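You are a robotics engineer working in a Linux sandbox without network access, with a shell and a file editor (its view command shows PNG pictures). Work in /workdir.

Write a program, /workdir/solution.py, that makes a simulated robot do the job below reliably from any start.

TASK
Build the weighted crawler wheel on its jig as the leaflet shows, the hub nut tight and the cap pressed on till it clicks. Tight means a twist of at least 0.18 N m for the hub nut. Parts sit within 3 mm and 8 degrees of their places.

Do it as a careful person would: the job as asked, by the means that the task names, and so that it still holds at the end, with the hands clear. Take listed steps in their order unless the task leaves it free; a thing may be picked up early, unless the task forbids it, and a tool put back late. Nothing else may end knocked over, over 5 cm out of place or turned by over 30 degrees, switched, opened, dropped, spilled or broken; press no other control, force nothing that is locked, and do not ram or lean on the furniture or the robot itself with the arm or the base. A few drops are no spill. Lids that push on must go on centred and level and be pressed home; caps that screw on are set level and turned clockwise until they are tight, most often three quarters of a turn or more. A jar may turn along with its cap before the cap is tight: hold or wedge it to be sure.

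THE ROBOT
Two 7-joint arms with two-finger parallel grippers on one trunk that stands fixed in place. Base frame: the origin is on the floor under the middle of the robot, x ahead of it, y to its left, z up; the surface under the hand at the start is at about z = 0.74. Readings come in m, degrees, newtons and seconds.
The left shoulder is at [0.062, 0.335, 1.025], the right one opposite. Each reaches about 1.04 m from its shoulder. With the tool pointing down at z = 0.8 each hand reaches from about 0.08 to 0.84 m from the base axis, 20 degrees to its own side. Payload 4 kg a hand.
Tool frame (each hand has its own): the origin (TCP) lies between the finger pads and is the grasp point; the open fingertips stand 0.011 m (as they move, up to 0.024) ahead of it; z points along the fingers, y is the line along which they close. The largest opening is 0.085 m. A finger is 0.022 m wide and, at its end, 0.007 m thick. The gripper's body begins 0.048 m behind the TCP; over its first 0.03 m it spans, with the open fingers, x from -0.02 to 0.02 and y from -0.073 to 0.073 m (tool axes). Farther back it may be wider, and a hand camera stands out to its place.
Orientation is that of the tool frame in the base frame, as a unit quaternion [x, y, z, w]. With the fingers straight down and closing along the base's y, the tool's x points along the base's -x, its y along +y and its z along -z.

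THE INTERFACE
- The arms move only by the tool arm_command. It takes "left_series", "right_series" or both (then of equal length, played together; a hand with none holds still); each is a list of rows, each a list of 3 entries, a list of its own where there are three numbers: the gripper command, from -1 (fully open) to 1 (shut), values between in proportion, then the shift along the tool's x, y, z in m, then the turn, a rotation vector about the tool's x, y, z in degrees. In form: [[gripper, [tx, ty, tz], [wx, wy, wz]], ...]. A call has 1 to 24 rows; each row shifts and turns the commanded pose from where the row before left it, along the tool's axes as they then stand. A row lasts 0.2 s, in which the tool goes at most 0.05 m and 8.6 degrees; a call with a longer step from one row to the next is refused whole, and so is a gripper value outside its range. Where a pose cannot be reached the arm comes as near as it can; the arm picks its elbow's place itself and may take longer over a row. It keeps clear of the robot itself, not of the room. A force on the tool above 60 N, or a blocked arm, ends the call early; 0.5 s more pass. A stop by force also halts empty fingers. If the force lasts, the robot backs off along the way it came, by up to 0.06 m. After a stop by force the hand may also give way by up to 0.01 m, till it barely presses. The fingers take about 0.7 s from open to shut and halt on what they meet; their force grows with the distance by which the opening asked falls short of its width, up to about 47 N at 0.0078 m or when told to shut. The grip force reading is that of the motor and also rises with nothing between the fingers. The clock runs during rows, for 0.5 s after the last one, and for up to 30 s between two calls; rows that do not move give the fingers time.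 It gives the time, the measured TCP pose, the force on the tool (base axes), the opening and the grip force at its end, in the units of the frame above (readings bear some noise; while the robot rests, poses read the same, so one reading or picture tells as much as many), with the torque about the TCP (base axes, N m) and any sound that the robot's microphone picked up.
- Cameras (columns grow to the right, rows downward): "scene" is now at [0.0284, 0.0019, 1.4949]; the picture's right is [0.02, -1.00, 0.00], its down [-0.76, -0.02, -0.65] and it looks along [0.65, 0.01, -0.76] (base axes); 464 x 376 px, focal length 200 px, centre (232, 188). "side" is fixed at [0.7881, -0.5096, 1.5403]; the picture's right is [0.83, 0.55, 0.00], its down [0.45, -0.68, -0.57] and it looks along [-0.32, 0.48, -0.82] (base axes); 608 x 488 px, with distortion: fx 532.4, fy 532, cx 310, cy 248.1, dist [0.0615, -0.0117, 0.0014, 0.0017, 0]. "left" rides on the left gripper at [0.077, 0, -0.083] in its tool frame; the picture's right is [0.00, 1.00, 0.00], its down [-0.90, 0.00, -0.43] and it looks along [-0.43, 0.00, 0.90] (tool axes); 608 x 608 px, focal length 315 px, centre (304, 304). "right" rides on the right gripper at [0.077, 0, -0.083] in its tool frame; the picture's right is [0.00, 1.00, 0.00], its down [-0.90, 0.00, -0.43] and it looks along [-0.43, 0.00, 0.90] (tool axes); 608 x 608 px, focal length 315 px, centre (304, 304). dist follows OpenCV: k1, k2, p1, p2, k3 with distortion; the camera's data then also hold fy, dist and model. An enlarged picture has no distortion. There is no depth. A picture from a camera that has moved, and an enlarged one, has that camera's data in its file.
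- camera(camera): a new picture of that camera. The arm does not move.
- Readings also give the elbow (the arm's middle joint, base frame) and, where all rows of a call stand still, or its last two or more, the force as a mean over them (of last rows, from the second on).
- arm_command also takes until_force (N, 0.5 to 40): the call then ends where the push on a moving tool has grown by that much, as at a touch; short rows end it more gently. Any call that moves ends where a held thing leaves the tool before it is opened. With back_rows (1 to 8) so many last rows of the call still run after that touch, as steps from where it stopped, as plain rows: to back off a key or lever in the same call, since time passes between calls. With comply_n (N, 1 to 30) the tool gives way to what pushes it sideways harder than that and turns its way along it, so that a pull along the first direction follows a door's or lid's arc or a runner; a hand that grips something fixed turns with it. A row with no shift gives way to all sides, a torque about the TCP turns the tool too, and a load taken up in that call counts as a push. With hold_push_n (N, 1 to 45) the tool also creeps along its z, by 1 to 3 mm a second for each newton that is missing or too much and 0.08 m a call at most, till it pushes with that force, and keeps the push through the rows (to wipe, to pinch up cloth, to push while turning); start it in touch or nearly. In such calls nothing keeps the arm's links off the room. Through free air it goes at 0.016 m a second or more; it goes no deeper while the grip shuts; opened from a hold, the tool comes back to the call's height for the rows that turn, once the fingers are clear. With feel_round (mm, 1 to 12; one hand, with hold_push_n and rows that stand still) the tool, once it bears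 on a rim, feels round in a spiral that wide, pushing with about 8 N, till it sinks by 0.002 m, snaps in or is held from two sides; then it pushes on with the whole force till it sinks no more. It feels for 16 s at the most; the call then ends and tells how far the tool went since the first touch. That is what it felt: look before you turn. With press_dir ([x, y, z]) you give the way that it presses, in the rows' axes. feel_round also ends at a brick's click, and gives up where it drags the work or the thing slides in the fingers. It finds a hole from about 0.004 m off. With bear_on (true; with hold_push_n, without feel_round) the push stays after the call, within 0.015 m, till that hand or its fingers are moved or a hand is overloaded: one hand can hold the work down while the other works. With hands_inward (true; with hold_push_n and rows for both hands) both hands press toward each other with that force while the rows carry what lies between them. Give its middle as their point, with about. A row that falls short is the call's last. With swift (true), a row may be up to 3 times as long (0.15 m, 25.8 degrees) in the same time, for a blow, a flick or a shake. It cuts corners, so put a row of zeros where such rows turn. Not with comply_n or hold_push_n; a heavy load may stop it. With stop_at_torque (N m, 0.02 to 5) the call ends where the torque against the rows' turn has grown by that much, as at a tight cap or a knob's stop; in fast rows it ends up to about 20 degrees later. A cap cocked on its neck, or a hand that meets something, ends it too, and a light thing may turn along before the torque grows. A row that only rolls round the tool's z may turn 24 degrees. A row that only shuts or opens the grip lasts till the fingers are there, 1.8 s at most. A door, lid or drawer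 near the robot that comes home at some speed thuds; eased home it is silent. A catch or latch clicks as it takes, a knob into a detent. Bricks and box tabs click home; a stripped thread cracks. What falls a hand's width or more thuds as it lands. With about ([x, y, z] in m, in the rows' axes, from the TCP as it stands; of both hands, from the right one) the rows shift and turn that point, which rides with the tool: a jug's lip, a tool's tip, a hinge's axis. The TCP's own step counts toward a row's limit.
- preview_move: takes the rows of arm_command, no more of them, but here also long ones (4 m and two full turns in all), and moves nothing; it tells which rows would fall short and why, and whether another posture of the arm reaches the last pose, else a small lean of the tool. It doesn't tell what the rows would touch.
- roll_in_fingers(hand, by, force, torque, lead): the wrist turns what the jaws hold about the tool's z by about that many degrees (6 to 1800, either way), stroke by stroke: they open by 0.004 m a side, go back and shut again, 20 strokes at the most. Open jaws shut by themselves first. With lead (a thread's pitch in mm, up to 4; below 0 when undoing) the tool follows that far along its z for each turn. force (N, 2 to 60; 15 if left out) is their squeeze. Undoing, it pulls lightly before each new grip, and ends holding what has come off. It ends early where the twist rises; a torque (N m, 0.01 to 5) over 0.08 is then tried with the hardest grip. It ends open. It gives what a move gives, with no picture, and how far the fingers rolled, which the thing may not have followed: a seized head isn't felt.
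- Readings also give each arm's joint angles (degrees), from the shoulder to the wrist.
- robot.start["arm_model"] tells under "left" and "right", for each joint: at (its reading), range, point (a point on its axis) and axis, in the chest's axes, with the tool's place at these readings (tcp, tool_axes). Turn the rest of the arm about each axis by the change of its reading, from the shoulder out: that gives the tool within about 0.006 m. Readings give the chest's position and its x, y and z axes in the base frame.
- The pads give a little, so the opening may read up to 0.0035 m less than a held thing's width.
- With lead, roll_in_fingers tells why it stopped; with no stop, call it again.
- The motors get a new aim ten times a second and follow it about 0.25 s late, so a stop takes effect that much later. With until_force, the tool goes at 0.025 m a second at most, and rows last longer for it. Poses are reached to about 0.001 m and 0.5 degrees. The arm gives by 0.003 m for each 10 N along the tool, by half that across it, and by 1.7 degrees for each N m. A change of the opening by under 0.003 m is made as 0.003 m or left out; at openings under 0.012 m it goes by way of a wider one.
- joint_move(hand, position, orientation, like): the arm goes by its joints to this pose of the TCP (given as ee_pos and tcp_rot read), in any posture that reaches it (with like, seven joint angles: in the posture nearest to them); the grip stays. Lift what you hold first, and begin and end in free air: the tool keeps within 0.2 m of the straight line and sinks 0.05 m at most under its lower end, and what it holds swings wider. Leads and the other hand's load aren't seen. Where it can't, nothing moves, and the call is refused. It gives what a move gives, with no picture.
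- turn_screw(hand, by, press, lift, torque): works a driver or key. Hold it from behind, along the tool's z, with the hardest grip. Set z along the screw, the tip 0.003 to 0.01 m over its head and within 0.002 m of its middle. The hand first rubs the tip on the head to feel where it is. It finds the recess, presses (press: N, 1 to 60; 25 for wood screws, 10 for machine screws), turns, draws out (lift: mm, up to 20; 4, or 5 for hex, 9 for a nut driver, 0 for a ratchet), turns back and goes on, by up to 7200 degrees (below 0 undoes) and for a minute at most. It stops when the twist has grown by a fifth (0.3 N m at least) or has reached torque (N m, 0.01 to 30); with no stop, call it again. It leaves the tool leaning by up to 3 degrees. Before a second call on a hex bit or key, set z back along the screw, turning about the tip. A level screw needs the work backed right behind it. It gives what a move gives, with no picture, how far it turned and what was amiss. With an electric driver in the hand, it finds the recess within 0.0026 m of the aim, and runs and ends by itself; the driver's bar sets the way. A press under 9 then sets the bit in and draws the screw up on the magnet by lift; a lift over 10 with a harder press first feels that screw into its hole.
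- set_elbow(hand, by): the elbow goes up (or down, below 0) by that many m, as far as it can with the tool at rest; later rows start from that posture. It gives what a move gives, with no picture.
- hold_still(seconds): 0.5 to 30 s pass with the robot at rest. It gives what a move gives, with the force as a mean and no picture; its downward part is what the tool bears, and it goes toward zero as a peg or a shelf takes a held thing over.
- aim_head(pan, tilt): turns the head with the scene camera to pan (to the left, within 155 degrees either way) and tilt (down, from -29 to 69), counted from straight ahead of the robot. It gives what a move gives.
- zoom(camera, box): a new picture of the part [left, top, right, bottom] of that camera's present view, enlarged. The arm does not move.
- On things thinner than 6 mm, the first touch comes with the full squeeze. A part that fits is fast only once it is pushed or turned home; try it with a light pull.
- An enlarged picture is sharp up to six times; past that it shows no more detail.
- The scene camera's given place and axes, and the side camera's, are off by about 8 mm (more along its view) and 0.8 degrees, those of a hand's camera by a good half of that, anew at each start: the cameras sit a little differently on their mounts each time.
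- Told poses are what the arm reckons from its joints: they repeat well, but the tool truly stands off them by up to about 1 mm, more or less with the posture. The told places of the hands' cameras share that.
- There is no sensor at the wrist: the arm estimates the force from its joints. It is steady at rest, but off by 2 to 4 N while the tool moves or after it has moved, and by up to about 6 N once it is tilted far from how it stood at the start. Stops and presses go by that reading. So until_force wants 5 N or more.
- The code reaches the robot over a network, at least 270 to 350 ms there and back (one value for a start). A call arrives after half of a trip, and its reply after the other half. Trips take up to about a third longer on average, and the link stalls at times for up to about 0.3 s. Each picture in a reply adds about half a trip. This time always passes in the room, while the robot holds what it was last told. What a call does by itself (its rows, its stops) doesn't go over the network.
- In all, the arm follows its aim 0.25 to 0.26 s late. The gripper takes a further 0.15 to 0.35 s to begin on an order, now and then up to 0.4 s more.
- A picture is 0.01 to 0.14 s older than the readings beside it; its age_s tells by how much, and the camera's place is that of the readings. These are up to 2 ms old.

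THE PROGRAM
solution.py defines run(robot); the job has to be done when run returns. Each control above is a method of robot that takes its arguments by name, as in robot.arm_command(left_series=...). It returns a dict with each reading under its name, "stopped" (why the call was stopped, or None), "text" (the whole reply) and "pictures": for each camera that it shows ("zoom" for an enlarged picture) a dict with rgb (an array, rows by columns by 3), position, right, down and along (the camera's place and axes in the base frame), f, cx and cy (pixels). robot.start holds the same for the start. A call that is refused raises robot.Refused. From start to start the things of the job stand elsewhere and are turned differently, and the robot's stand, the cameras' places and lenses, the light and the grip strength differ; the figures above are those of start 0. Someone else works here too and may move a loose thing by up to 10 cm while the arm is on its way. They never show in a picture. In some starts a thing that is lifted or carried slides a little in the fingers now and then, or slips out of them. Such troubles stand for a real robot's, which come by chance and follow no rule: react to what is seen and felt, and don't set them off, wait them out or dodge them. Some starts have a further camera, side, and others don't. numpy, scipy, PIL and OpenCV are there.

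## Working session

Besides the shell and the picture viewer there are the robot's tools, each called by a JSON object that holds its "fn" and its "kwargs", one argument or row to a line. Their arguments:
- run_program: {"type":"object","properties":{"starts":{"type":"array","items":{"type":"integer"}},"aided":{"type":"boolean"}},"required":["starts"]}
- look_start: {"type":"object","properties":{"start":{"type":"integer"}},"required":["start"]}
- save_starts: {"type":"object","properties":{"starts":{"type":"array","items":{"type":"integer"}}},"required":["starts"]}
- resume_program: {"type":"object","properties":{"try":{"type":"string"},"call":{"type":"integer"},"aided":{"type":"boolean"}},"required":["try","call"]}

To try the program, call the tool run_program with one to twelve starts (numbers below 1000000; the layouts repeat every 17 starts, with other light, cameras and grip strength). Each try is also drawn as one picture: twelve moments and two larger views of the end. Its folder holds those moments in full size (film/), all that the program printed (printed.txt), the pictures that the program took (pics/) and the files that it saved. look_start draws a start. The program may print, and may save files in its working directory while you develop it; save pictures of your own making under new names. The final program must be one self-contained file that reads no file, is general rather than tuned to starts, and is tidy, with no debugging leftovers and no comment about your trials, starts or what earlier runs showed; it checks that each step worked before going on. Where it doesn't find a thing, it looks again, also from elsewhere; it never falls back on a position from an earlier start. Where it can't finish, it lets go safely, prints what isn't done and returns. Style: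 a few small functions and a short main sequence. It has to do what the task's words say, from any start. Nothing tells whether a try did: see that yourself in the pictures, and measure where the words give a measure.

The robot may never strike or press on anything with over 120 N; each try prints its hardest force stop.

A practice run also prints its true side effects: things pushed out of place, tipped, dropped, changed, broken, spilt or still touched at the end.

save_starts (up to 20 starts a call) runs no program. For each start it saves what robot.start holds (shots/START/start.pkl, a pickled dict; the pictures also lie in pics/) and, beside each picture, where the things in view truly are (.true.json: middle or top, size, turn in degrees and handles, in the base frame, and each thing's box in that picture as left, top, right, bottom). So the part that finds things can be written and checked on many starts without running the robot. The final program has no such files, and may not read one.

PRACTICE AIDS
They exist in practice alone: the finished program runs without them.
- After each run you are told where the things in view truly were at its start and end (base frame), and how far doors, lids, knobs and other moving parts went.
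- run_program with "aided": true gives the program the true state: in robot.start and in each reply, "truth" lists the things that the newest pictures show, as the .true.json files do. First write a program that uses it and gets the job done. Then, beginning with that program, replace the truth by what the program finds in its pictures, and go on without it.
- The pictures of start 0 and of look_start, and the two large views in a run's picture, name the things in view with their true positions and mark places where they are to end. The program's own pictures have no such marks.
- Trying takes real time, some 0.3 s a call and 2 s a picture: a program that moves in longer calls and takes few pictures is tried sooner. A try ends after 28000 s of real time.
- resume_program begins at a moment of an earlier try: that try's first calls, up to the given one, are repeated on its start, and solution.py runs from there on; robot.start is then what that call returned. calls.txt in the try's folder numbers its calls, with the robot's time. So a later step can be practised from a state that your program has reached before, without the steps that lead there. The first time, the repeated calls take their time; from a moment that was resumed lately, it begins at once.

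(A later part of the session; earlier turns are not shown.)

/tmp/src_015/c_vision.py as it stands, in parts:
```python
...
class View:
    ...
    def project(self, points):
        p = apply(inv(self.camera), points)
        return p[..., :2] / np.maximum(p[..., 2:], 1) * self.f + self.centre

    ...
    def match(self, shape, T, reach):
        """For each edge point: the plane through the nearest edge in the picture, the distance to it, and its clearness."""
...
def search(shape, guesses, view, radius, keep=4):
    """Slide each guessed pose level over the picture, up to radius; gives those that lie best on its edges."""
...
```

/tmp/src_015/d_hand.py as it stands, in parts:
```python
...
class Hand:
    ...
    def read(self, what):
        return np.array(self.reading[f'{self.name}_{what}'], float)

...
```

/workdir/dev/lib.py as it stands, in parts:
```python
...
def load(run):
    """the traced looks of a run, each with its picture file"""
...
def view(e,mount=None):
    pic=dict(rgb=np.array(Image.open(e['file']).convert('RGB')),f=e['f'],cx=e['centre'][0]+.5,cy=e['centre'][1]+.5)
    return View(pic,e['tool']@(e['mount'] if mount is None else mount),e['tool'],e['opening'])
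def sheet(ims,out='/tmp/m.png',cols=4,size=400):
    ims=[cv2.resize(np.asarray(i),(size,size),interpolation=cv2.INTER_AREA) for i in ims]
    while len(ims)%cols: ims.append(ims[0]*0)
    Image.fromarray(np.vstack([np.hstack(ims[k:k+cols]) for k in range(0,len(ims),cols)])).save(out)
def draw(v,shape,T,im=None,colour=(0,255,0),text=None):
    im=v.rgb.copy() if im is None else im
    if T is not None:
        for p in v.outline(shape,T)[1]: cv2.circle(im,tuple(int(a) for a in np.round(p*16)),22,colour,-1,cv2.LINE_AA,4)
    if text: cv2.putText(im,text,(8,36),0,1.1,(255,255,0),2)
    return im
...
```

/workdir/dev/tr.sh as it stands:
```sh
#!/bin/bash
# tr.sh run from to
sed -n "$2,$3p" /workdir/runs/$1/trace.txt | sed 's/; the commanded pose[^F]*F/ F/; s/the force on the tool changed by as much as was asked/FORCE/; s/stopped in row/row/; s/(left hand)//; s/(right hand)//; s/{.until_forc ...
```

{"fn": "run_program", "kwargs": {
  "starts": [30,32,33,38,25,26],
  "aided": true
}}

```text
start 30: the program ran to its end; ended at 1665 s after 712 calls; force stops 0; side effects: none; picture: runs/016_start30/film.png
truly, at the start (base frame, m): inner rim middle [0.493, 0.225, 0.778], turned 86.0 degrees; brass weight middle [0.506, 0.001, 0.757], turned 172.0 degrees; brass weight middle [0.506, 0.08, 0.757], turned 121.0 degrees; brass weight middle [0.516, 0.155, 0.757], turned -179.0 degrees; brass weight middle [0.691, 0.164, 0.757], turned 60.0 degrees; green lock ring middle [0.488, 0.383, 0.751], turned -49.0 degrees; crawler tyre middle [0.665, 0.31, 0.768], turned -90.0 degrees; outer rim middle [0.723, -0.03, 0.757], turned 2.0 degrees; hub washer middle [0.573, 0.025, 0.749], turned 92.0 degrees; hub nut middle [0.749, 0.132, 0.745], turned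 -151.0 degrees; hub cap middle [0.696, 0.215, 0.752], turned -17.0 degrees; folded club t-shirt middle [0.551, -0.228, 0.771], turned -89.0 degrees; caddy middle [0.532, 0.517, 0.757], turned -90.0 degrees; folded club t-shirt middle [0.549, -0.236, 0.75], turned -91.0 degrees; wheel jig middle [0.615, 0.155, 0.755], turned -90.0 degrees; wheel kit board middle [0.615, 0.155, 0.745], turned -90.0 degrees
truly, at the end (base frame, m): inner rim middle [0.61, 0.156, 0.789], turned 176.0 degrees; brass weight middle [0.609, 0.137, 0.771], turned -40.0 degrees; brass weight middle [0.612, 0.174, 0.771], turned 147.0 degrees; brass weight middle [0.629, 0.154, 0.771], turned -108.0 degrees; brass weight middle [0.591, 0.157, 0.771], turned 72.0 degrees; green lock ring middle [0.61, 0.155, 0.777], turned 172.0 degrees; crawler tyre middle [0.61, 0.156, 0.781], turned -141.0 degrees; outer rim middle [0.61, 0.156, 0.795], turned -93.0 degrees; hub washer middle [0.61, 0.155, 0.802], turned -60.0 degrees; hub nut middle [0.61, 0.156, 0.811], turned 133.0 degrees; hub cap middle [0.61, 0.156, 0.824], turned 132.0 degrees; folded club t-shirt middle [0.551, -0.228, 0.771], turned -89.0 degrees; folded club t-shirt middle [0.549, -0.236, 0.75], turned -91.0 degrees; caddy middle [0.532, 0.517, 0.757], turned -90.0 degrees; wheel jig middle [0.61, 0.156, 0.755], turned -92.0 degrees; wheel kit board middle [0.61, 0.156, 0.745], turned -91.0 degrees
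truly, parts that move: bit case lid turns from 0 (shut) to 180 (open) degrees: 180 at the start, 180 to 180 on the way, 180 at the end
Trying again: dropped on purpose.
Trying again: dropped on purpose.
Trying again: dropped on purpose.
Trying again: dropped on purpose.
Trying again: dropped on purpose.
Trying again: dropped on purpose.
The wheel is built.

start 32: the program ran to its end; ended at 1749 s after 799 calls; force stops 0; side effects: none; picture: runs/016_start32/film.png
truly, at the start (base frame, m): inner rim middle [0.517, 0.064, 0.779], turned -8.0 degrees; brass weight middle [0.556, -0.211, 0.757], turned 88.0 degrees; brass weight middle [0.657, -0.153, 0.757], turned -25.0 degrees; brass weight middle [0.565, -0.275, 0.757], turned -46.0 degrees; brass weight middle [0.713, -0.187, 0.757], turned 66.0 degrees; green lock ring middle [0.491, 0.163, 0.751], turned -107.0 degrees; crawler tyre middle [0.687, 0.112, 0.768], turned 119.0 degrees; outer rim middle [0.712, -0.066, 0.757], turned 95.0 degrees; hub washer middle [0.606, -0.271, 0.749], turned -86.0 degrees; hub nut middle [0.535, -0.044, 0.751], turned 166.0 degrees; hub cap middle [0.623, -0.119, 0.752], turned -97.0 degrees; folded club t-shirt middle [0.551, -0.428, 0.771], turned -89.0 degrees; caddy middle [0.532, 0.317, 0.757], turned -90.0 degrees; folded club t-shirt middle [0.549, -0.436, 0.75], turned -91.0 degrees; transponder middle [0.665, 0.26, 0.748], turned -102.0 degrees; stopwatch middle [0.671, 0.337, 0.748], turned -82.0 degrees
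truly, at the end (base frame, m): inner rim middle [0.615, -0.045, 0.789], turned -90.0 degrees; brass weight middle [0.635, -0.046, 0.771], turned 73.0 degrees; brass weight middle [0.616, -0.064, 0.771], turned 164.0 degrees; brass weight middle [0.597, -0.046, 0.771], turned -45.0 degrees; brass weight middle [0.616, -0.026, 0.771], turned -54.0 degrees; green lock ring middle [0.615, -0.045, 0.777], turned 117.0 degrees; crawler tyre middle [0.615, -0.045, 0.781], turned 115.0 degrees; outer rim middle [0.69, -0.042, 0.777], turned 86.0 degrees; hub washer middle [0.606, -0.271, 0.749], turned -86.0 degrees; hub nut middle [0.535, -0.044, 0.751], turned 166.0 degrees; hub cap middle [0.623, -0.119, 0.752], turned -97.0 degrees; caddy middle [0.532, 0.317, 0.757], turned -90.0 degrees; folded club t-shirt middle [0.551, -0.428, 0.771], turned -89.0 degrees; folded club t-shirt middle [0.549, -0.436, 0.75], turned -91.0 degrees
Trying again: dropped on purpose.
Trying again: the fingers missed the brass weight.
Trying again: dropped on purpose.
Trying again: stopped in row 3 (right hand): the held thing left the tool; the commanded pose is now the measured one.
Trying again: stopped in row 4 (right hand): the held thing left the tool; the commanded pose is now the measured one.
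Trying again: the right hand fell short.
Trying again: stopped in row 14 (right hand): the held thing left the tool; the commanded pose is now the measured one.
Trying again: stopped in row 18 (right hand): the held thing left the tool; the commanded pose is now the measured one.
Trying again: stopped in row 16 (right hand): the held thing left the tool; the commanded pose is now the measured one.
Trying again: dropped on purpose.
Stopped: no loose outer rim was found. Not done: fit the outer rim, fit the hub washer, fit the hub nut, tighten the hub nut, fit the hub cap, press the cap home.

start 33: the program ran to its end; ended at 415 s after 171 calls; force stops 0; side effects: none; picture: runs/016_start33/film.png
truly, at the start (base frame, m): inner rim middle [0.526, 0.228, 0.779], turned -76.0 degrees; brass weight middle [0.523, -0.12, 0.757], turned 126.0 degrees; brass weight middle [0.749, 0.148, 0.751], turned 32.0 degrees; brass weight middle [0.698, 0.072, 0.757], turned 60.0 degrees; brass weight middle [0.527, 0.09, 0.757], turned 158.0 degrees; green lock ring middle [0.555, 0.315, 0.753], turned -90.0 degrees; crawler tyre middle [0.679, 0.299, 0.768], turned -87.0 degrees; outer rim middle [0.679, -0.069, 0.757], turned -148.0 degrees; hub washer middle [0.717, 0.015, 0.749], turned 41.0 degrees; hub nut middle [0.536, 0.132, 0.751], turned 139.0 degrees; hub cap middle [0.592, -0.05, 0.752], turned -52.0 degrees; wheel jig middle [0.615, 0.105, 0.755], turned -90.0 degrees; folded club t-shirt middle [0.551, -0.278, 0.771], turned -89.0 degrees; caddy middle [0.532, 0.467, 0.757], turned -90.0 degrees; wheel kit board middle [0.615, 0.105, 0.745], turned -90.0 degrees; folded club t-shirt middle [0.549, -0.286, 0.75], turned -91.0 degrees
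truly, at the end (base frame, m): inner rim middle [0.616, 0.245, 0.764], turned 90.0 degrees; brass weight middle [0.523, -0.12, 0.757], turned 126.0 degrees; brass weight middle [0.749, 0.148, 0.751], turned 32.0 degrees; brass weight middle [0.698, 0.072, 0.757], turned 60.0 degrees; brass weight middle [0.527, 0.09, 0.757], turned 158.0 degrees; green lock ring middle [0.555, 0.315, 0.753], turned -90.0 degrees; crawler tyre middle [0.679, 0.299, 0.768], turned -87.0 degrees; outer rim middle [0.679, -0.069, 0.757], turned -148.0 degrees; hub washer middle [0.717, 0.015, 0.749], turned 41.0 degrees; hub nut middle [0.536, 0.132, 0.751], turned 139.0 degrees; hub cap middle [0.592, -0.05, 0.752], turned -52.0 degrees; folded club t-shirt middle [0.551, -0.278, 0.771], turned -89.0 degrees; folded club t-shirt middle [0.549, -0.286, 0.75], turned -91.0 degrees; caddy middle [0.532, 0.467, 0.757], turned -90.0 degrees
Trying again: dropped on purpose.
Stopped: no loose inner rim was found. Not done: fit the inner rim, fit the brass weight, fit the brass weight, fit the brass weight, fit the brass weight, fit the lock ring, fit the tyre, fit the outer rim, fit the hub washer, fit the hub nut, tighten the hub nut, fit the hub cap, press the cap home.

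start 38: the program ran to its end; ended at 1086 s after 480 calls; force stops 0; side effects: none; picture: runs/016_start38/film.png
truly, at the start (base frame, m): inner rim middle [0.517, -0.013, 0.779], turned 80.0 degrees; brass weight middle [0.485, -0.131, 0.751], turned -164.0 degrees; brass weight middle [0.603, -0.114, 0.757], turned 143.0 degrees; brass weight middle [0.712, -0.118, 0.757], turned -69.0 degrees; brass weight middle [0.695, 0.045, 0.757], turned -163.0 degrees; green lock ring middle [0.531, 0.332, 0.753], turned -73.0 degrees; crawler tyre middle [0.665, 0.26, 0.768], turned -90.0 degrees; outer rim middle [0.711, -0.017, 0.757], turned 89.0 degrees; hub washer middle [0.496, 0.058, 0.747], turned -31.0 degrees; hub nut middle [0.734, 0.091, 0.749], turned 136.0 degrees; hub cap middle [0.532, 0.111, 0.752], turned 95.0 degrees; folded club t-shirt middle [0.551, -0.278, 0.771], turned -89.0 degrees; folded club t-shirt middle [0.549, -0.286, 0.75], turned -91.0 degrees; wheel jig middle [0.615, 0.105, 0.755], turned -90.0 degrees; caddy middle [0.532, 0.467, 0.757], turned -90.0 degrees; wheel kit board middle [0.615, 0.105, 0.745], turned -90.0 degrees
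truly, at the end (base frame, m): inner rim middle [0.615, 0.105, 0.789], turned -90.0 degrees; brass weight middle [0.596, 0.105, 0.771], turned -75.0 degrees; brass weight middle [0.616, 0.125, 0.771], turned 96.0 degrees; brass weight middle [0.616, 0.086, 0.771], turned -38.0 degrees; brass weight middle [0.635, 0.105, 0.771], turned -74.0 degrees; green lock ring middle [0.615, 0.105, 0.777], turned -135.0 degrees; crawler tyre middle [0.615, 0.105, 0.781], turned 1.0 degrees; outer rim middle [0.676, 0.067, 0.778], turned 72.0 degrees; hub washer middle [0.496, 0.058, 0.747], turned -31.0 degrees; hub nut middle [0.734, 0.091, 0.749], turned 136.0 degrees; hub cap middle [0.532, 0.111, 0.752], turned 95.0 degrees; folded club t-shirt middle [0.551, -0.278, 0.771], turned -89.0 degrees; folded club t-shirt middle [0.549, -0.286, 0.75], turned -91.0 degrees; caddy middle [0.532, 0.467, 0.757], turned -90.0 degrees
Trying again: dropped on purpose.
Trying again: dropped on purpose.
Trying again: dropped on purpose.
Trying again: dropped on purpose.
Stopped: no loose outer rim was found. Not done: fit the outer rim, fit the hub washer, fit the hub nut, tighten the hub nut, fit the hub cap, press the cap home.

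start 25: the program ran to its end; ended at 1443 s after 639 calls; force stops 0; side effects: none; picture: runs/016_start25/film.png
truly, at the start (base frame, m): inner rim middle [0.577, 0.243, 0.779], turned 151.0 degrees; brass weight middle [0.737, -0.139, 0.757], turned 126.0 degrees; brass weight middle [0.674, -0.128, 0.757], turned 85.0 degrees; brass weight middle [0.581, -0.016, 0.757], turned -88.0 degrees; brass weight middle [0.668, -0.023, 0.757], turned -6.0 degrees; green lock ring middle [0.77, 0.037, 0.753], turned 3.0 degrees; crawler tyre middle [0.729, 0.252, 0.768], turned -25.0 degrees; outer rim middle [0.542, -0.082, 0.755], turned 177.0 degrees; hub washer middle [0.557, 0.054, 0.749], turned 45.0 degrees; hub nut middle [0.627, -0.071, 0.751], turned -163.0 degrees; hub cap middle [0.704, -0.121, 0.752], turned -5.0 degrees; folded club t-shirt middle [0.601, -0.328, 0.771], turned -89.0 degrees; folded club t-shirt middle [0.599, -0.336, 0.75], turned -91.0 degrees; wheel jig middle [0.665, 0.055, 0.755], turned -90.0 degrees; wheel kit board middle [0.665, 0.055, 0.745], turned -90.0 degrees; caddy middle [0.582, 0.417, 0.757], turned -90.0 degrees
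truly, at the end (base frame, m): inner rim middle [0.666, 0.055, 0.789], turned 90.0 degrees; brass weight middle [0.647, 0.055, 0.771], turned -175.0 degrees; brass weight middle [0.666, 0.036, 0.771], turned -18.0 degrees; brass weight middle [0.685, 0.054, 0.771], turned 17.0 degrees; brass weight middle [0.666, 0.074, 0.771], turned -73.0 degrees; green lock ring middle [0.666, 0.056, 0.777], turned -58.0 degrees; crawler tyre middle [0.666, 0.056, 0.781], turned -50.0 degrees; outer rim middle [0.62, -0.003, 0.777], turned 89.0 degrees; hub washer middle [0.557, 0.054, 0.749], turned 45.0 degrees; hub nut middle [0.627, -0.071, 0.751], turned -163.0 degrees; hub cap middle [0.704, -0.121, 0.752], turned -5.0 degrees; folded club t-shirt middle [0.601, -0.328, 0.771], turned -89.0 degrees; folded club t-shirt middle [0.599, -0.336, 0.75], turned -91.0 degrees; caddy middle [0.582, 0.417, 0.757], turned -90.0 degrees
Trying again: dropped on purpose.
Trying again: dropped on purpose.
Trying again: dropped on purpose.
Trying again: what looked like the brass weight is not.
Trying again: the brass weight is not where it was.
Trying again: dropped on purpose.
Trying again: dropped on purpose.
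Stopped: no loose outer rim was found. Not done: fit the outer rim, fit the hub washer, fit the hub nut, tighten the hub nut, fit the hub cap, press the cap home.

start 26: the program ran to its end; ended at 1661 s after 755 calls; force stops 0; side effects: none; picture: runs/016_start26/film.png
truly, at the start (base frame, m): inner rim middle [0.427, -0.048, 0.777], turned -73.0 degrees; brass weight middle [0.488, 0.102, 0.757], turned 32.0 degrees; brass weight middle [0.672, -0.085, 0.757], turned -178.0 degrees; brass weight middle [0.654, -0.261, 0.757], turned -157.0 degrees; brass weight middle [0.526, 0.029, 0.757], turned -126.0 degrees; green lock ring middle [0.505, 0.165, 0.753], turned -90.0 degrees; crawler tyre middle [0.615, 0.11, 0.768], turned -90.0 degrees; outer rim middle [0.592, -0.217, 0.757], turned 94.0 degrees; hub washer middle [0.43, 0.157, 0.743], turned -179.0 degrees; hub nut middle [0.69, -0.005, 0.747], turned -17.0 degrees; hub cap middle [0.688, -0.288, 0.746], turned 114.0 degrees; transponder middle [0.615, 0.26, 0.748], turned -102.0 degrees; caddy middle [0.482, 0.317, 0.757], turned -90.0 degrees; folded club t-shirt middle [0.501, -0.428, 0.771], turned -89.0 degrees; stopwatch middle [0.621, 0.337, 0.748], turned -82.0 degrees; thermometer middle [0.699, 0.26, 0.749], turned -84.0 degrees
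truly, at the end (base frame, m): inner rim middle [0.566, -0.046, 0.789], turned 178.0 degrees; brass weight middle [0.547, -0.045, 0.771], turned 150.0 degrees; brass weight middle [0.566, -0.027, 0.771], turned 30.0 degrees; brass weight middle [0.584, -0.046, 0.771], turned -53.0 degrees; brass weight middle [0.565, -0.065, 0.771], turned -43.0 degrees; green lock ring middle [0.566, -0.046, 0.777], turned 178.0 degrees; crawler tyre middle [0.566, -0.046, 0.781], turned -6.0 degrees; outer rim middle [0.566, -0.045, 0.795], turned -70.0 degrees; hub washer middle [0.566, -0.046, 0.802], turned -62.0 degrees; hub nut middle [0.566, -0.046, 0.811], turned 122.0 degrees; hub cap middle [0.566, -0.046, 0.824], turned -93.0 degrees; caddy middle [0.482, 0.317, 0.757], turned -90.0 degrees; folded club t-shirt middle [0.501, -0.428, 0.771], turned -89.0 degrees; folded club t-shirt middle [0.499, -0.436, 0.75], turned -91.0 degrees; transponder middle [0.615, 0.26, 0.748], turned -102.0 degrees; stopwatch middle [0.621, 0.337, 0.748], turned -82.0 degrees
Trying again: dropped on purpose.
Trying again: stopped in row 7 (left hand): the held thing left the tool; the commanded pose is now the measured one.
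Trying again: dropped on purpose.
Trying again: the outer rim is not where it was.
Trying again: dropped on purpose.
Trying again: dropped on purpose.
Trying again: the fingers missed the hub cap.
Trying again: dropped on purpose.
The wheel is built.
```

```bash
cd /workdir; grep -n "DROP\|TROUBLE\|SLID\|JAM\|PICK\|TRUE" runs/016_start32/trace.txt | tr -s ' ' | sed 's/; the commanded.*//; s/array//' | cut -c1-165; python3 - <<'E'
exec(open('/workdir/dev/lib.py').read())
ims=[]
for run,name in (('016_start32','outer rim'),('016_start38','outer rim'),('016_start25','outer rim'),('016_start33','inner rim')):
    d=load(run); L=[e for e in d['log'][-22:] if any(t['name']==name for t in e['truth'])]
    t=[t for t in L[0]['truth'] if t['name']==name][0]; X=1000*np.array(t['centre']); print(run,X-L[0]['plate'][:3,3],t['tilt'],t['size'])
    L=sorted(L,key=lambda e:norm(view(e).project(X)-view(e).size/2))[:2]
    ims+=[draw(view(e),None,None,text='%s v%d'%(run[-2:],e['i'])) for e in L]
sheet(ims,cols=4,size=350)
E
```

```text
2: TRUE ('inner rim', ([-98.08, 109.52, 23.45]), 0) est [-97.92 109.29 22.8 ] 0
3:PICK inner rim left t=187 cost 0.0 lean 0/0/0 held [ 0. -0. 43.47] stretch 537/677 roll 218/49 goal [0. 0. 0.]
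8:!! DROP inner rim load at [-27.79 62.65 60.29]
9:!! TROUBLE dropped on purpose
35: TRUE ('inner rim', ([-28.08, 84.52, 26.45]), 3) est [-27.76 84.31 25.04] 4
36:PICK inner rim left t=256 cost 0.0 lean 0/4/0 held [ 0. 0. 43.47] stretch 602/677 roll 101/109 goal [0. 0. 0.]
53: TRUE ('brass weight', ([ -50.73, -228.76, 1.53]), 0) est [ -50.07 -230.36 1.2 ] 0
54:PICK brass weight right t=315 cost 1.5 lean 0/0/0 held [ 0. -0. 36.] stretch 512/647 roll 84/153 goal [19. 0. 4.]
59:!! TROUBLE the fingers missed the brass weight
65: TRUE ('brass weight', ([ -59.73, -164.76, 1.53]), 0) est [ -59.47 -165.95 1.1 ] 0
66:PICK brass weight right t=375 cost 1.4 lean 0/0/0 held [ 0. -0. 36.] stretch 514/647 roll 181/153 goal [19. 0. 4.]
82: TRUE ('brass weight', ([ 41.27, -106.76, 1.53]), 0) est [ 41.97 -108.03 1.01] 0
83:PICK brass weight right t=435 cost 1.4 lean 0/0/0 held [ 0. -0. 36.] stretch 627/639 roll 208/61 goal [ 0. 19. 4.]
88:!! DROP brass weight load at [ 15.91 -29.18 92.03]
89:!! TROUBLE dropped on purpose
157: TRUE ('brass weight', ([ 97.27, -140.76, 1.53]), 0) est [ 97.78 -142.06 1.19] 0
158:PICK brass weight right t=538 cost 1.4 lean 0/0/0 held [ 0. -0. 36.] stretch 672/639 roll 198/61 goal [ 0. 19. 4.]
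174: TRUE ('brass weight', ([ -0.73, -180.76, 1.53]), 0) est [ 0.3 -182.14 1.37] 0
175:PICK brass weight right t=607 cost 1.4 lean 0/0/0 held [ 0. -0. 36.] stretch 569/614 roll 184/152 goal [-19. -0. 4.]
181:!! TROUBLE stopped in row 3 (right hand): the held thing left the tool
253: TRUE ('brass weight', ([ 1.27, -179.76, 1.53]), 0) est [ 2.02 -181.38 1.44] 0
254:PICK brass weight right t=703 cost 1.4 lean 0/0/0 held [ 0. -0. 36.] stretch 571/614 roll 169/152 goal [-19. -0. 4.]
270: TRUE ('brass weight', ([ 46.27, -100.76, -3.47]), 90) est [ 47.26 -101.43 -3.52] 90
271:PICK brass weight right t=762 cost 5.5 lean 61/29/61 held [-11.48 -0. 30.86] stretch 713/647 roll 128/325 goal [ -70. -125. -10.]
277:!! TROUBLE stopped in row 4 (right hand): the held thing left the tool
347: TRUE ('brass weight', ([ 28.27, -120.76, -3.47]), 90) est [ 28.97 -122.32 -3.38] 90
348:PICK brass weight right t=861 cost 8.0 lean 69/21/69 held [-17.31 0. 29. ] stretch 704/665 roll 145/324 goal [ -70. -125. -10.]
353:!! TROUBLE the right hand fell short
355:!! TROUBLE stopped in row 14 (right hand): the held thing left the tool
425: TRUE ('brass weight', ([ -9.73, -109.76, -3.47]), 90) est [ -9.3 -111.27 -3.72] 90
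426:PICK brass weight right t=992 cost 5.5 lean 90/0/0 held [-18.5 -0. 23.5] stretch 583/635 roll 186/50 goal [-70. 136. -4.]
432:!! TROUBLE stopped in row 18 (right hand): the held thing left the tool
503: TRUE ('brass weight', ([-66.08, 111.52, -3.55]), 90) est [-66.32 110.61 -3.67] 90
504:PICK brass weight left t=1177 cost 5.5 lean 53/37/53 held [-7.01 0. 32.28] stretch 469/610 roll 227/53 goal [ -70. -125. -10.]
511: LOAD SLID [ 1.21 0.18 -0.05] [-0.2 0.51 -0.27] true-est [ 0.01 0.09 -0.23]
517: TRUE ('brass weight', ([ -69.73, -123.76, 1.53]), 180) est [ -69.41 -125.19 1.26] 0
518:PICK brass weight right t=1232 cost 1.4 lean 0/0/0 held [ 0. -0. 36.] stretch 516/622 roll 162/64 goal [ 0. -19. 4.]
524:!! TROUBLE stopped in row 16 (right hand): the held thing left the tool
598: TRUE ('brass weight', ([ -3.08, -24.48, 25.45]), 180) est [ -3. -24.46 25.43] 0
599:PICK brass weight left t=1313 cost 1.6 lean 0/0/0 held [ 0. -0. 36.] stretch 689/687 roll 126/126 goal [ 0. -19. 4.]
615: TRUE ('green lock ring', ([-124.08, 208.52, -4.55]), 9) est [-123.89 208.33 -5.2 ] 9
616:PICK lock ring left t=1358 cost 1.3 lean 8/4/8 held [ 0.63 -0. 23.65] stretch 467/647 roll 181/56 goal [ 0. 0. 14.]
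624: LOAD SLID [-0.41 0.55 -3. ] [-0.16 -0.08 0.02] true-est [ 1.27 -0.14 -1.62]
636: TRUE ('crawler tyre', ([ 71.92, 157.52, 12.45]), 0) est [ 72.34 156.18 12.32] 0
637:PICK tyre left t=1409 cost 1.1 lean 0/0/0 held [ 0. -41. 55.04] stretch 640/643 roll 47/63 goal [0. 0. 3.]
654: TRUE ('outer rim', ([ 96.27, -19.76, 1.53]), 0) est [ 96.91 -21.16 0.76] 0
655:PICK outer rim right t=1470 cost 0.9 lean 0/0/0 held [ 0. -0. 30.24] stretch 707/634 roll 128/48 goal [ 0. 0. 34.5]
660:!! DROP outer rim load at [67.28 2.98 68.69]
661:!! TROUBLE dropped on purpose
016_start32 [74.92  3.52 21.45] 66 [0.072, 0.072, 0.022]
016_start38 [ 60.92 -38.6   22.43] 74 [0.072, 0.072, 0.022]
016_start25 [-47.04 -59.45  21.28] 66 [0.072, 0.072, 0.022]
016_start33 [  1.05 140.82   8.52] 118 [0.072, 0.072, 0.067]
```

View /tmp/m.png

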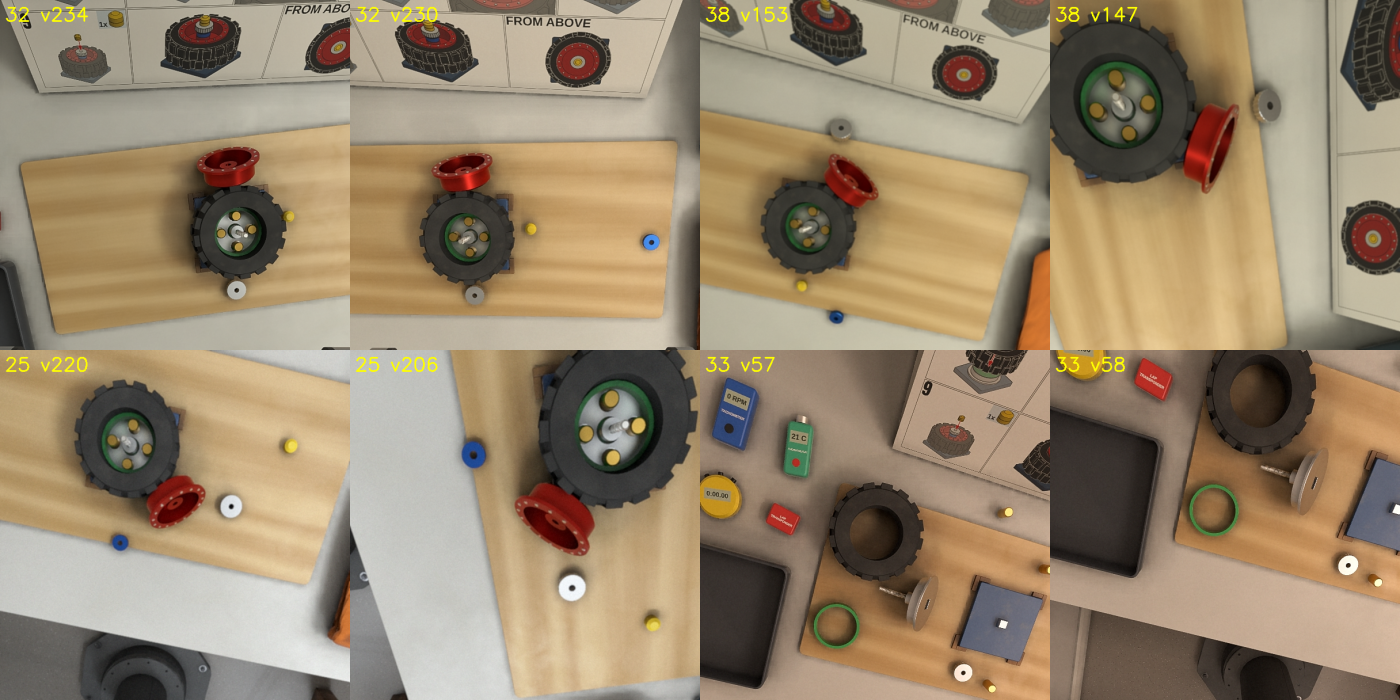

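```bash
cd /workdir; for r in "54 60" "66 76" "175 182" "271 278" "348 356" "426 433" "518 525"; do dev/tr.sh 016_start32 $r 175 | grep -v "fit#"; echo; done; grep -n "left the tool" -B7 runs/016_start26/trace.txt | tr -s ' ' | cut -c1-150 | grep -v "fit#" | head -9
```

```text
PICK brass weight right t=315 cost 1.5 lean 0/0/0 held [ 0. -0. 36.] stretch 512/647 roll 84/153 goal [19. 0. 4.]
 [r t=318] grip 24.0 F [-1.1 -1.2 -0.9] p [ 577. -265.9 863.3] w 23.8
 [r t=330] uf12 F [-1.5 -0.7 0.5] p [ 565.1 -275.3 781.4] w 23.8
 [r t=332] grip 3.0 F [-1.6 -0.7 0.3] p [ 565. -275.5 781.4] w 3.6
!! TROUBLE the fingers missed the brass weight
 [r t=334] grip 9.6 F [-1.7 -0.6 0.4] p [ 565. -275.4 781.4] w 9.2

PICK brass weight right t=375 cost 1.4 lean 0/0/0 held [ 0. -0. 36.] stretch 514/647 roll 181/153 goal [19. 0. 4.]
 [r t=378] grip 24.0 F [-1.6 -1.2 -1.2] p [ 566.4 -200.5 862.4] w 24.1
 [r t=386] uf12 F [-2.4 0.1 -0.2] p [ 556.1 -211.7 781.3] w 24.1
 [r t=388] grip 3.0 F [-2.6 0.1 -0.1] p [ 556.1 -211.6 781.3] w 11.6
 LOAD [-0.09 0.11 -0.03] [-0.33 -0.01 0. ] true-est [-0.19 -0.67 -0.18]
 LOAD [-0.01 0.03 0.04] [-0.12 0.1 -0. ] true-est [-0.23 -1.08 -1.14]
 [r t=403] uf9 F [-1.6 -0.5 1.8] p [634.9 -46.3 795.3] w 11.6

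PICK brass weight right t=607 cost 1.4 lean 0/0/0 held [ 0. -0. 36.] stretch 569/614 roll 184/152 goal [-19. -0. 4.]
 [r t=611] grip 24.0 F [-1.6 -0.5 -1.6] p [ 626.2 -217.1 863. ] w 24.1
 [r t=618] uf12 F [-1.8 -0.6 -0.1] p [ 615.6 -227.8 780.6] w 24.1
 [r t=620] grip 3.0 F [-1.8 -0.8 0.2] p [ 615.7 -227.9 780.9] w 11.9
 [r t=623] row 3 : the held thing left the tool F [-0.9 -1. -0.3] p [ 612.2 -198.2 857.1] w 4.0
!! TROUBLE row 3 : the held thing left the tool; the commanded pose is now the measured one
 [r t=625] grip 10.0 F [-0.8 -1.2 -0.5] p [ 612.2 -198.3 857. ] w 9.9

PICK brass weight right t=762 cost 5.5 lean 61/29/61 held [-11.48 -0. 30.86] stretch 713/647 roll 128/325 goal [ -70. -125. -10.]
 [r t=766] grip 24.0 F [-1.7 0.3 -0.8] p [ 672.1 -135.5 858.9] w 24.1
 [r t=773] uf12 F [-1.1 -0.9 0.2] p [ 671.9 -158. 773.4] w 24.1
 [r t=775] grip 3.0 F [-0.8 -1. 0.2] p [ 672. -158. 773.7] w 11.9
 [r t=778] row 4 : the held thing left the tool F [-0.5 -2.2 -0.4] p [ 652.7 -163.5 794.9] w 2.3
!! TROUBLE row 4 : the held thing left the tool; the commanded pose is now the measured one
 [r t=780] grip 8.3 F [-0.2 -2. -0.3] p [ 652.8 -163.2 795. ] w 8.9

PICK brass weight right t=861 cost 8.0 lean 69/21/69 held [-17.31 0. 29. ] stretch 704/665 roll 145/324 goal [ -70. -125. -10.]
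 [r t=864] grip 24.0 F [-2. 0.1 -2.2] p [ 654.2 -156.3 858.2] w 24.4
 [r t=874] uf12 F [-2.2 -1.8 0.4] p [ 658.2 -175.3 772.1] w 24.4
 [r t=875] grip 3.0 F [-1.8 -1.5 0.7] p [ 658.3 -175.3 772.5] w 11.9
!! TROUBLE the right hand fell short
 [r t=887] row 14 : the held thing left the tool F [-3.3 -1. -0.5] p [ 634.7 -177.3 802.1] w 2.6
!! TROUBLE row 14 : the held thing left the tool; the commanded pose is now the measured one
 [r t=889] grip 8.6 F [-3.4 -1.4 -1. ] p [ 634.7 -177.4 802. ] w 7.9

PICK brass weight right t=992 cost 5.5 lean 90/0/0 held [-18.5 -0. 23.5] stretch 583/635 roll 186/50 goal [-70. 136. -4.]
 [r t=1018] grip 24.0 F [-1.9 -0.7 -1.3] p [ 614.9 -143. 859.1] w 24.8
 [r t=1026] uf12 F [-2.6 -0.7 -1.6] p [ 613.4 -154.5 774.9] w 24.8
 [r t=1028] grip 3.0 F [-2.7 -0.5 -1.6] p [ 613.4 -154.5 775.1] w 11.6
 [r t=1033] row 18 : the held thing left the tool F [-2.6 -0.2 -0.7] p [546.3 72.1 805.1] w 3.3
!! TROUBLE row 18 : the held thing left the tool; the commanded pose is now the measured one
 [r t=1035] grip 9.3 F [-2.3 -0.2 -0.6] p [546.3 72.1 805.1] w 8.9

PICK brass weight right t=1232 cost 1.4 lean 0/0/0 held [ 0. -0. 36.] stretch 516/622 roll 162/64 goal [ 0. -19. 4.]
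 [r t=1235] grip 24.0 F [-0.6 0.1 -1. ] p [ 555.3 -158.9 863.5] w 24.4
 [r t=1244] uf12 F [-2.5 -0.5 -0.5] p [ 545.8 -170.7 781.5] w 24.4
 [r t=1245] grip 3.0 F [-2.2 -0.6 -0.3] p [ 545.9 -170.6 781.7] w 11.9
 [r t=1250] row 16 : the held thing left the tool F [-1.3 -1.5 -1.6] p [615.4 -64.7 839.9] w 3.3
!! TROUBLE row 16 : the held thing left the tool; the commanded pose is now the measured one
 [r t=1252] grip 9.3 F [-2.6 -1.4 -1.1] p [615.5 -64.7 840.2] w 9.9

105- TRUE ('brass weight', array([-77.07, 147.3 , 1.24]), 0) est [-76.86 147.2 0.97] 0
106-PICK brass weight left t=455 cost 1.4 lean 0/0/0 held [ 0. -0. 36.] stretch 491/621 roll 133/218 goal [-19. 0. 4.]
107- [l t=458] grip 24.0 F [-1.9 -0.1 -0.3] p [492.2 99.1 850.2] w 24.0
109- [l t=463] {'until_force': 12} F [-2.7 -1.4 0.5] p [486.9 101.5 781.5] w 24.0
110- [l t=465] grip 3.0 F [-2.7 -0.9 1. ] p [487.1 101.4 781.8] w 11.5
111: [l t=468] stopped in row 7 (left hand): the held thing left the tool F [-2.4 -0.3 -0.2] p [510.6 41.9 857.1] w 2.4
112:!! TROUBLE stopped in row 7 (left hand): the held thing left the tool; the commanded pose is now the measured one
```

```bash
cd /workdir; python3 - <<'E'
import glob,re,collections
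picks=collections.Counter(); slips=collections.Counter()
for f in sorted(glob.glob('runs/*/trace.txt')):
    last=None
    for l in open(f):
        if l.startswith('PICK'):
            last=re.match(r'PICK (.*) (left|right) t=(\d+)',l); 
            if last: picks[last[1]]+=1
        elif last and ('left the tool' in l and 'TROUBLE' not in l or 'slipped out' in l):
            slips[last[1]]+=1; m=re.search(r't=(\d+)\].*row (\d+)',l)
            print(f[5:16],last[1],last[2],m and ('dt',int(m[1])-int(last[3]),'row',m[2]),re.search(r' p \[[^]]*\]',l) and re.search(r' p \[[^]]*\]',l)[0]); last=None
print({k:(slips[k],picks[k]) for k in picks})
E
```

```text
010_start33 brass weight left ('dt', 14, 'row', '6')  p [595.9 104.  854.2]
010_start34 inner rim right ('dt', 18, 'row', '6')  p [522.2 -55.  817.5]
010_start34 brass weight right ('dt', 14, 'row', '5')  p [ 667.2 -156.5  859.5]
011_start34 hub cap left ('dt', 19, 'row', '3')  p [617.  -44.5 866.5]
013_start37 hub washer right ('dt', 14, 'row', '4')  p [702.2 -17.3 823.1]
013_start37 hub nut left ('dt', 15, 'row', '4')  p [568.9  36.1 840.1]
015_start30 brass weight left ('dt', 20, 'row', '8')  p [547.5 192.1 824.7]
015_start32 inner rim left ('dt', 21, 'row', '1')  p [533.2  56.2 809.7]
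015_start32 lock ring left ('dt', 13, 'row', '7')  p [558.3  57.3 838.2]
016_start26 brass weight left ('dt', 13, 'row', '7')  p [510.6  41.9 857.1]
016_start32 brass weight right ('dt', 16, 'row', '3')  p [ 612.2 -198.2  857.1]
016_start32 brass weight right ('dt', 16, 'row', '4')  p [ 652.7 -163.5  794.9]
016_start32 brass weight right ('dt', 26, 'row', '14')  p [ 634.7 -177.3  802.1]
016_start32 brass weight right ('dt', 41, 'row', '18')  p [546.3  72.1 805.1]
016_start32 brass weight right ('dt', 18, 'row', '16')  p [615.4 -64.7 839.9]
{'inner rim': (2, 51), 'brass weight': (9, 262), 'lock ring': (1, 25), 'tyre': (0, 22), 'outer rim': (0, 22), 'hub washer': (1, 19), 'hub nut': (1, 17), 'hub cap': (1, 20)}
```

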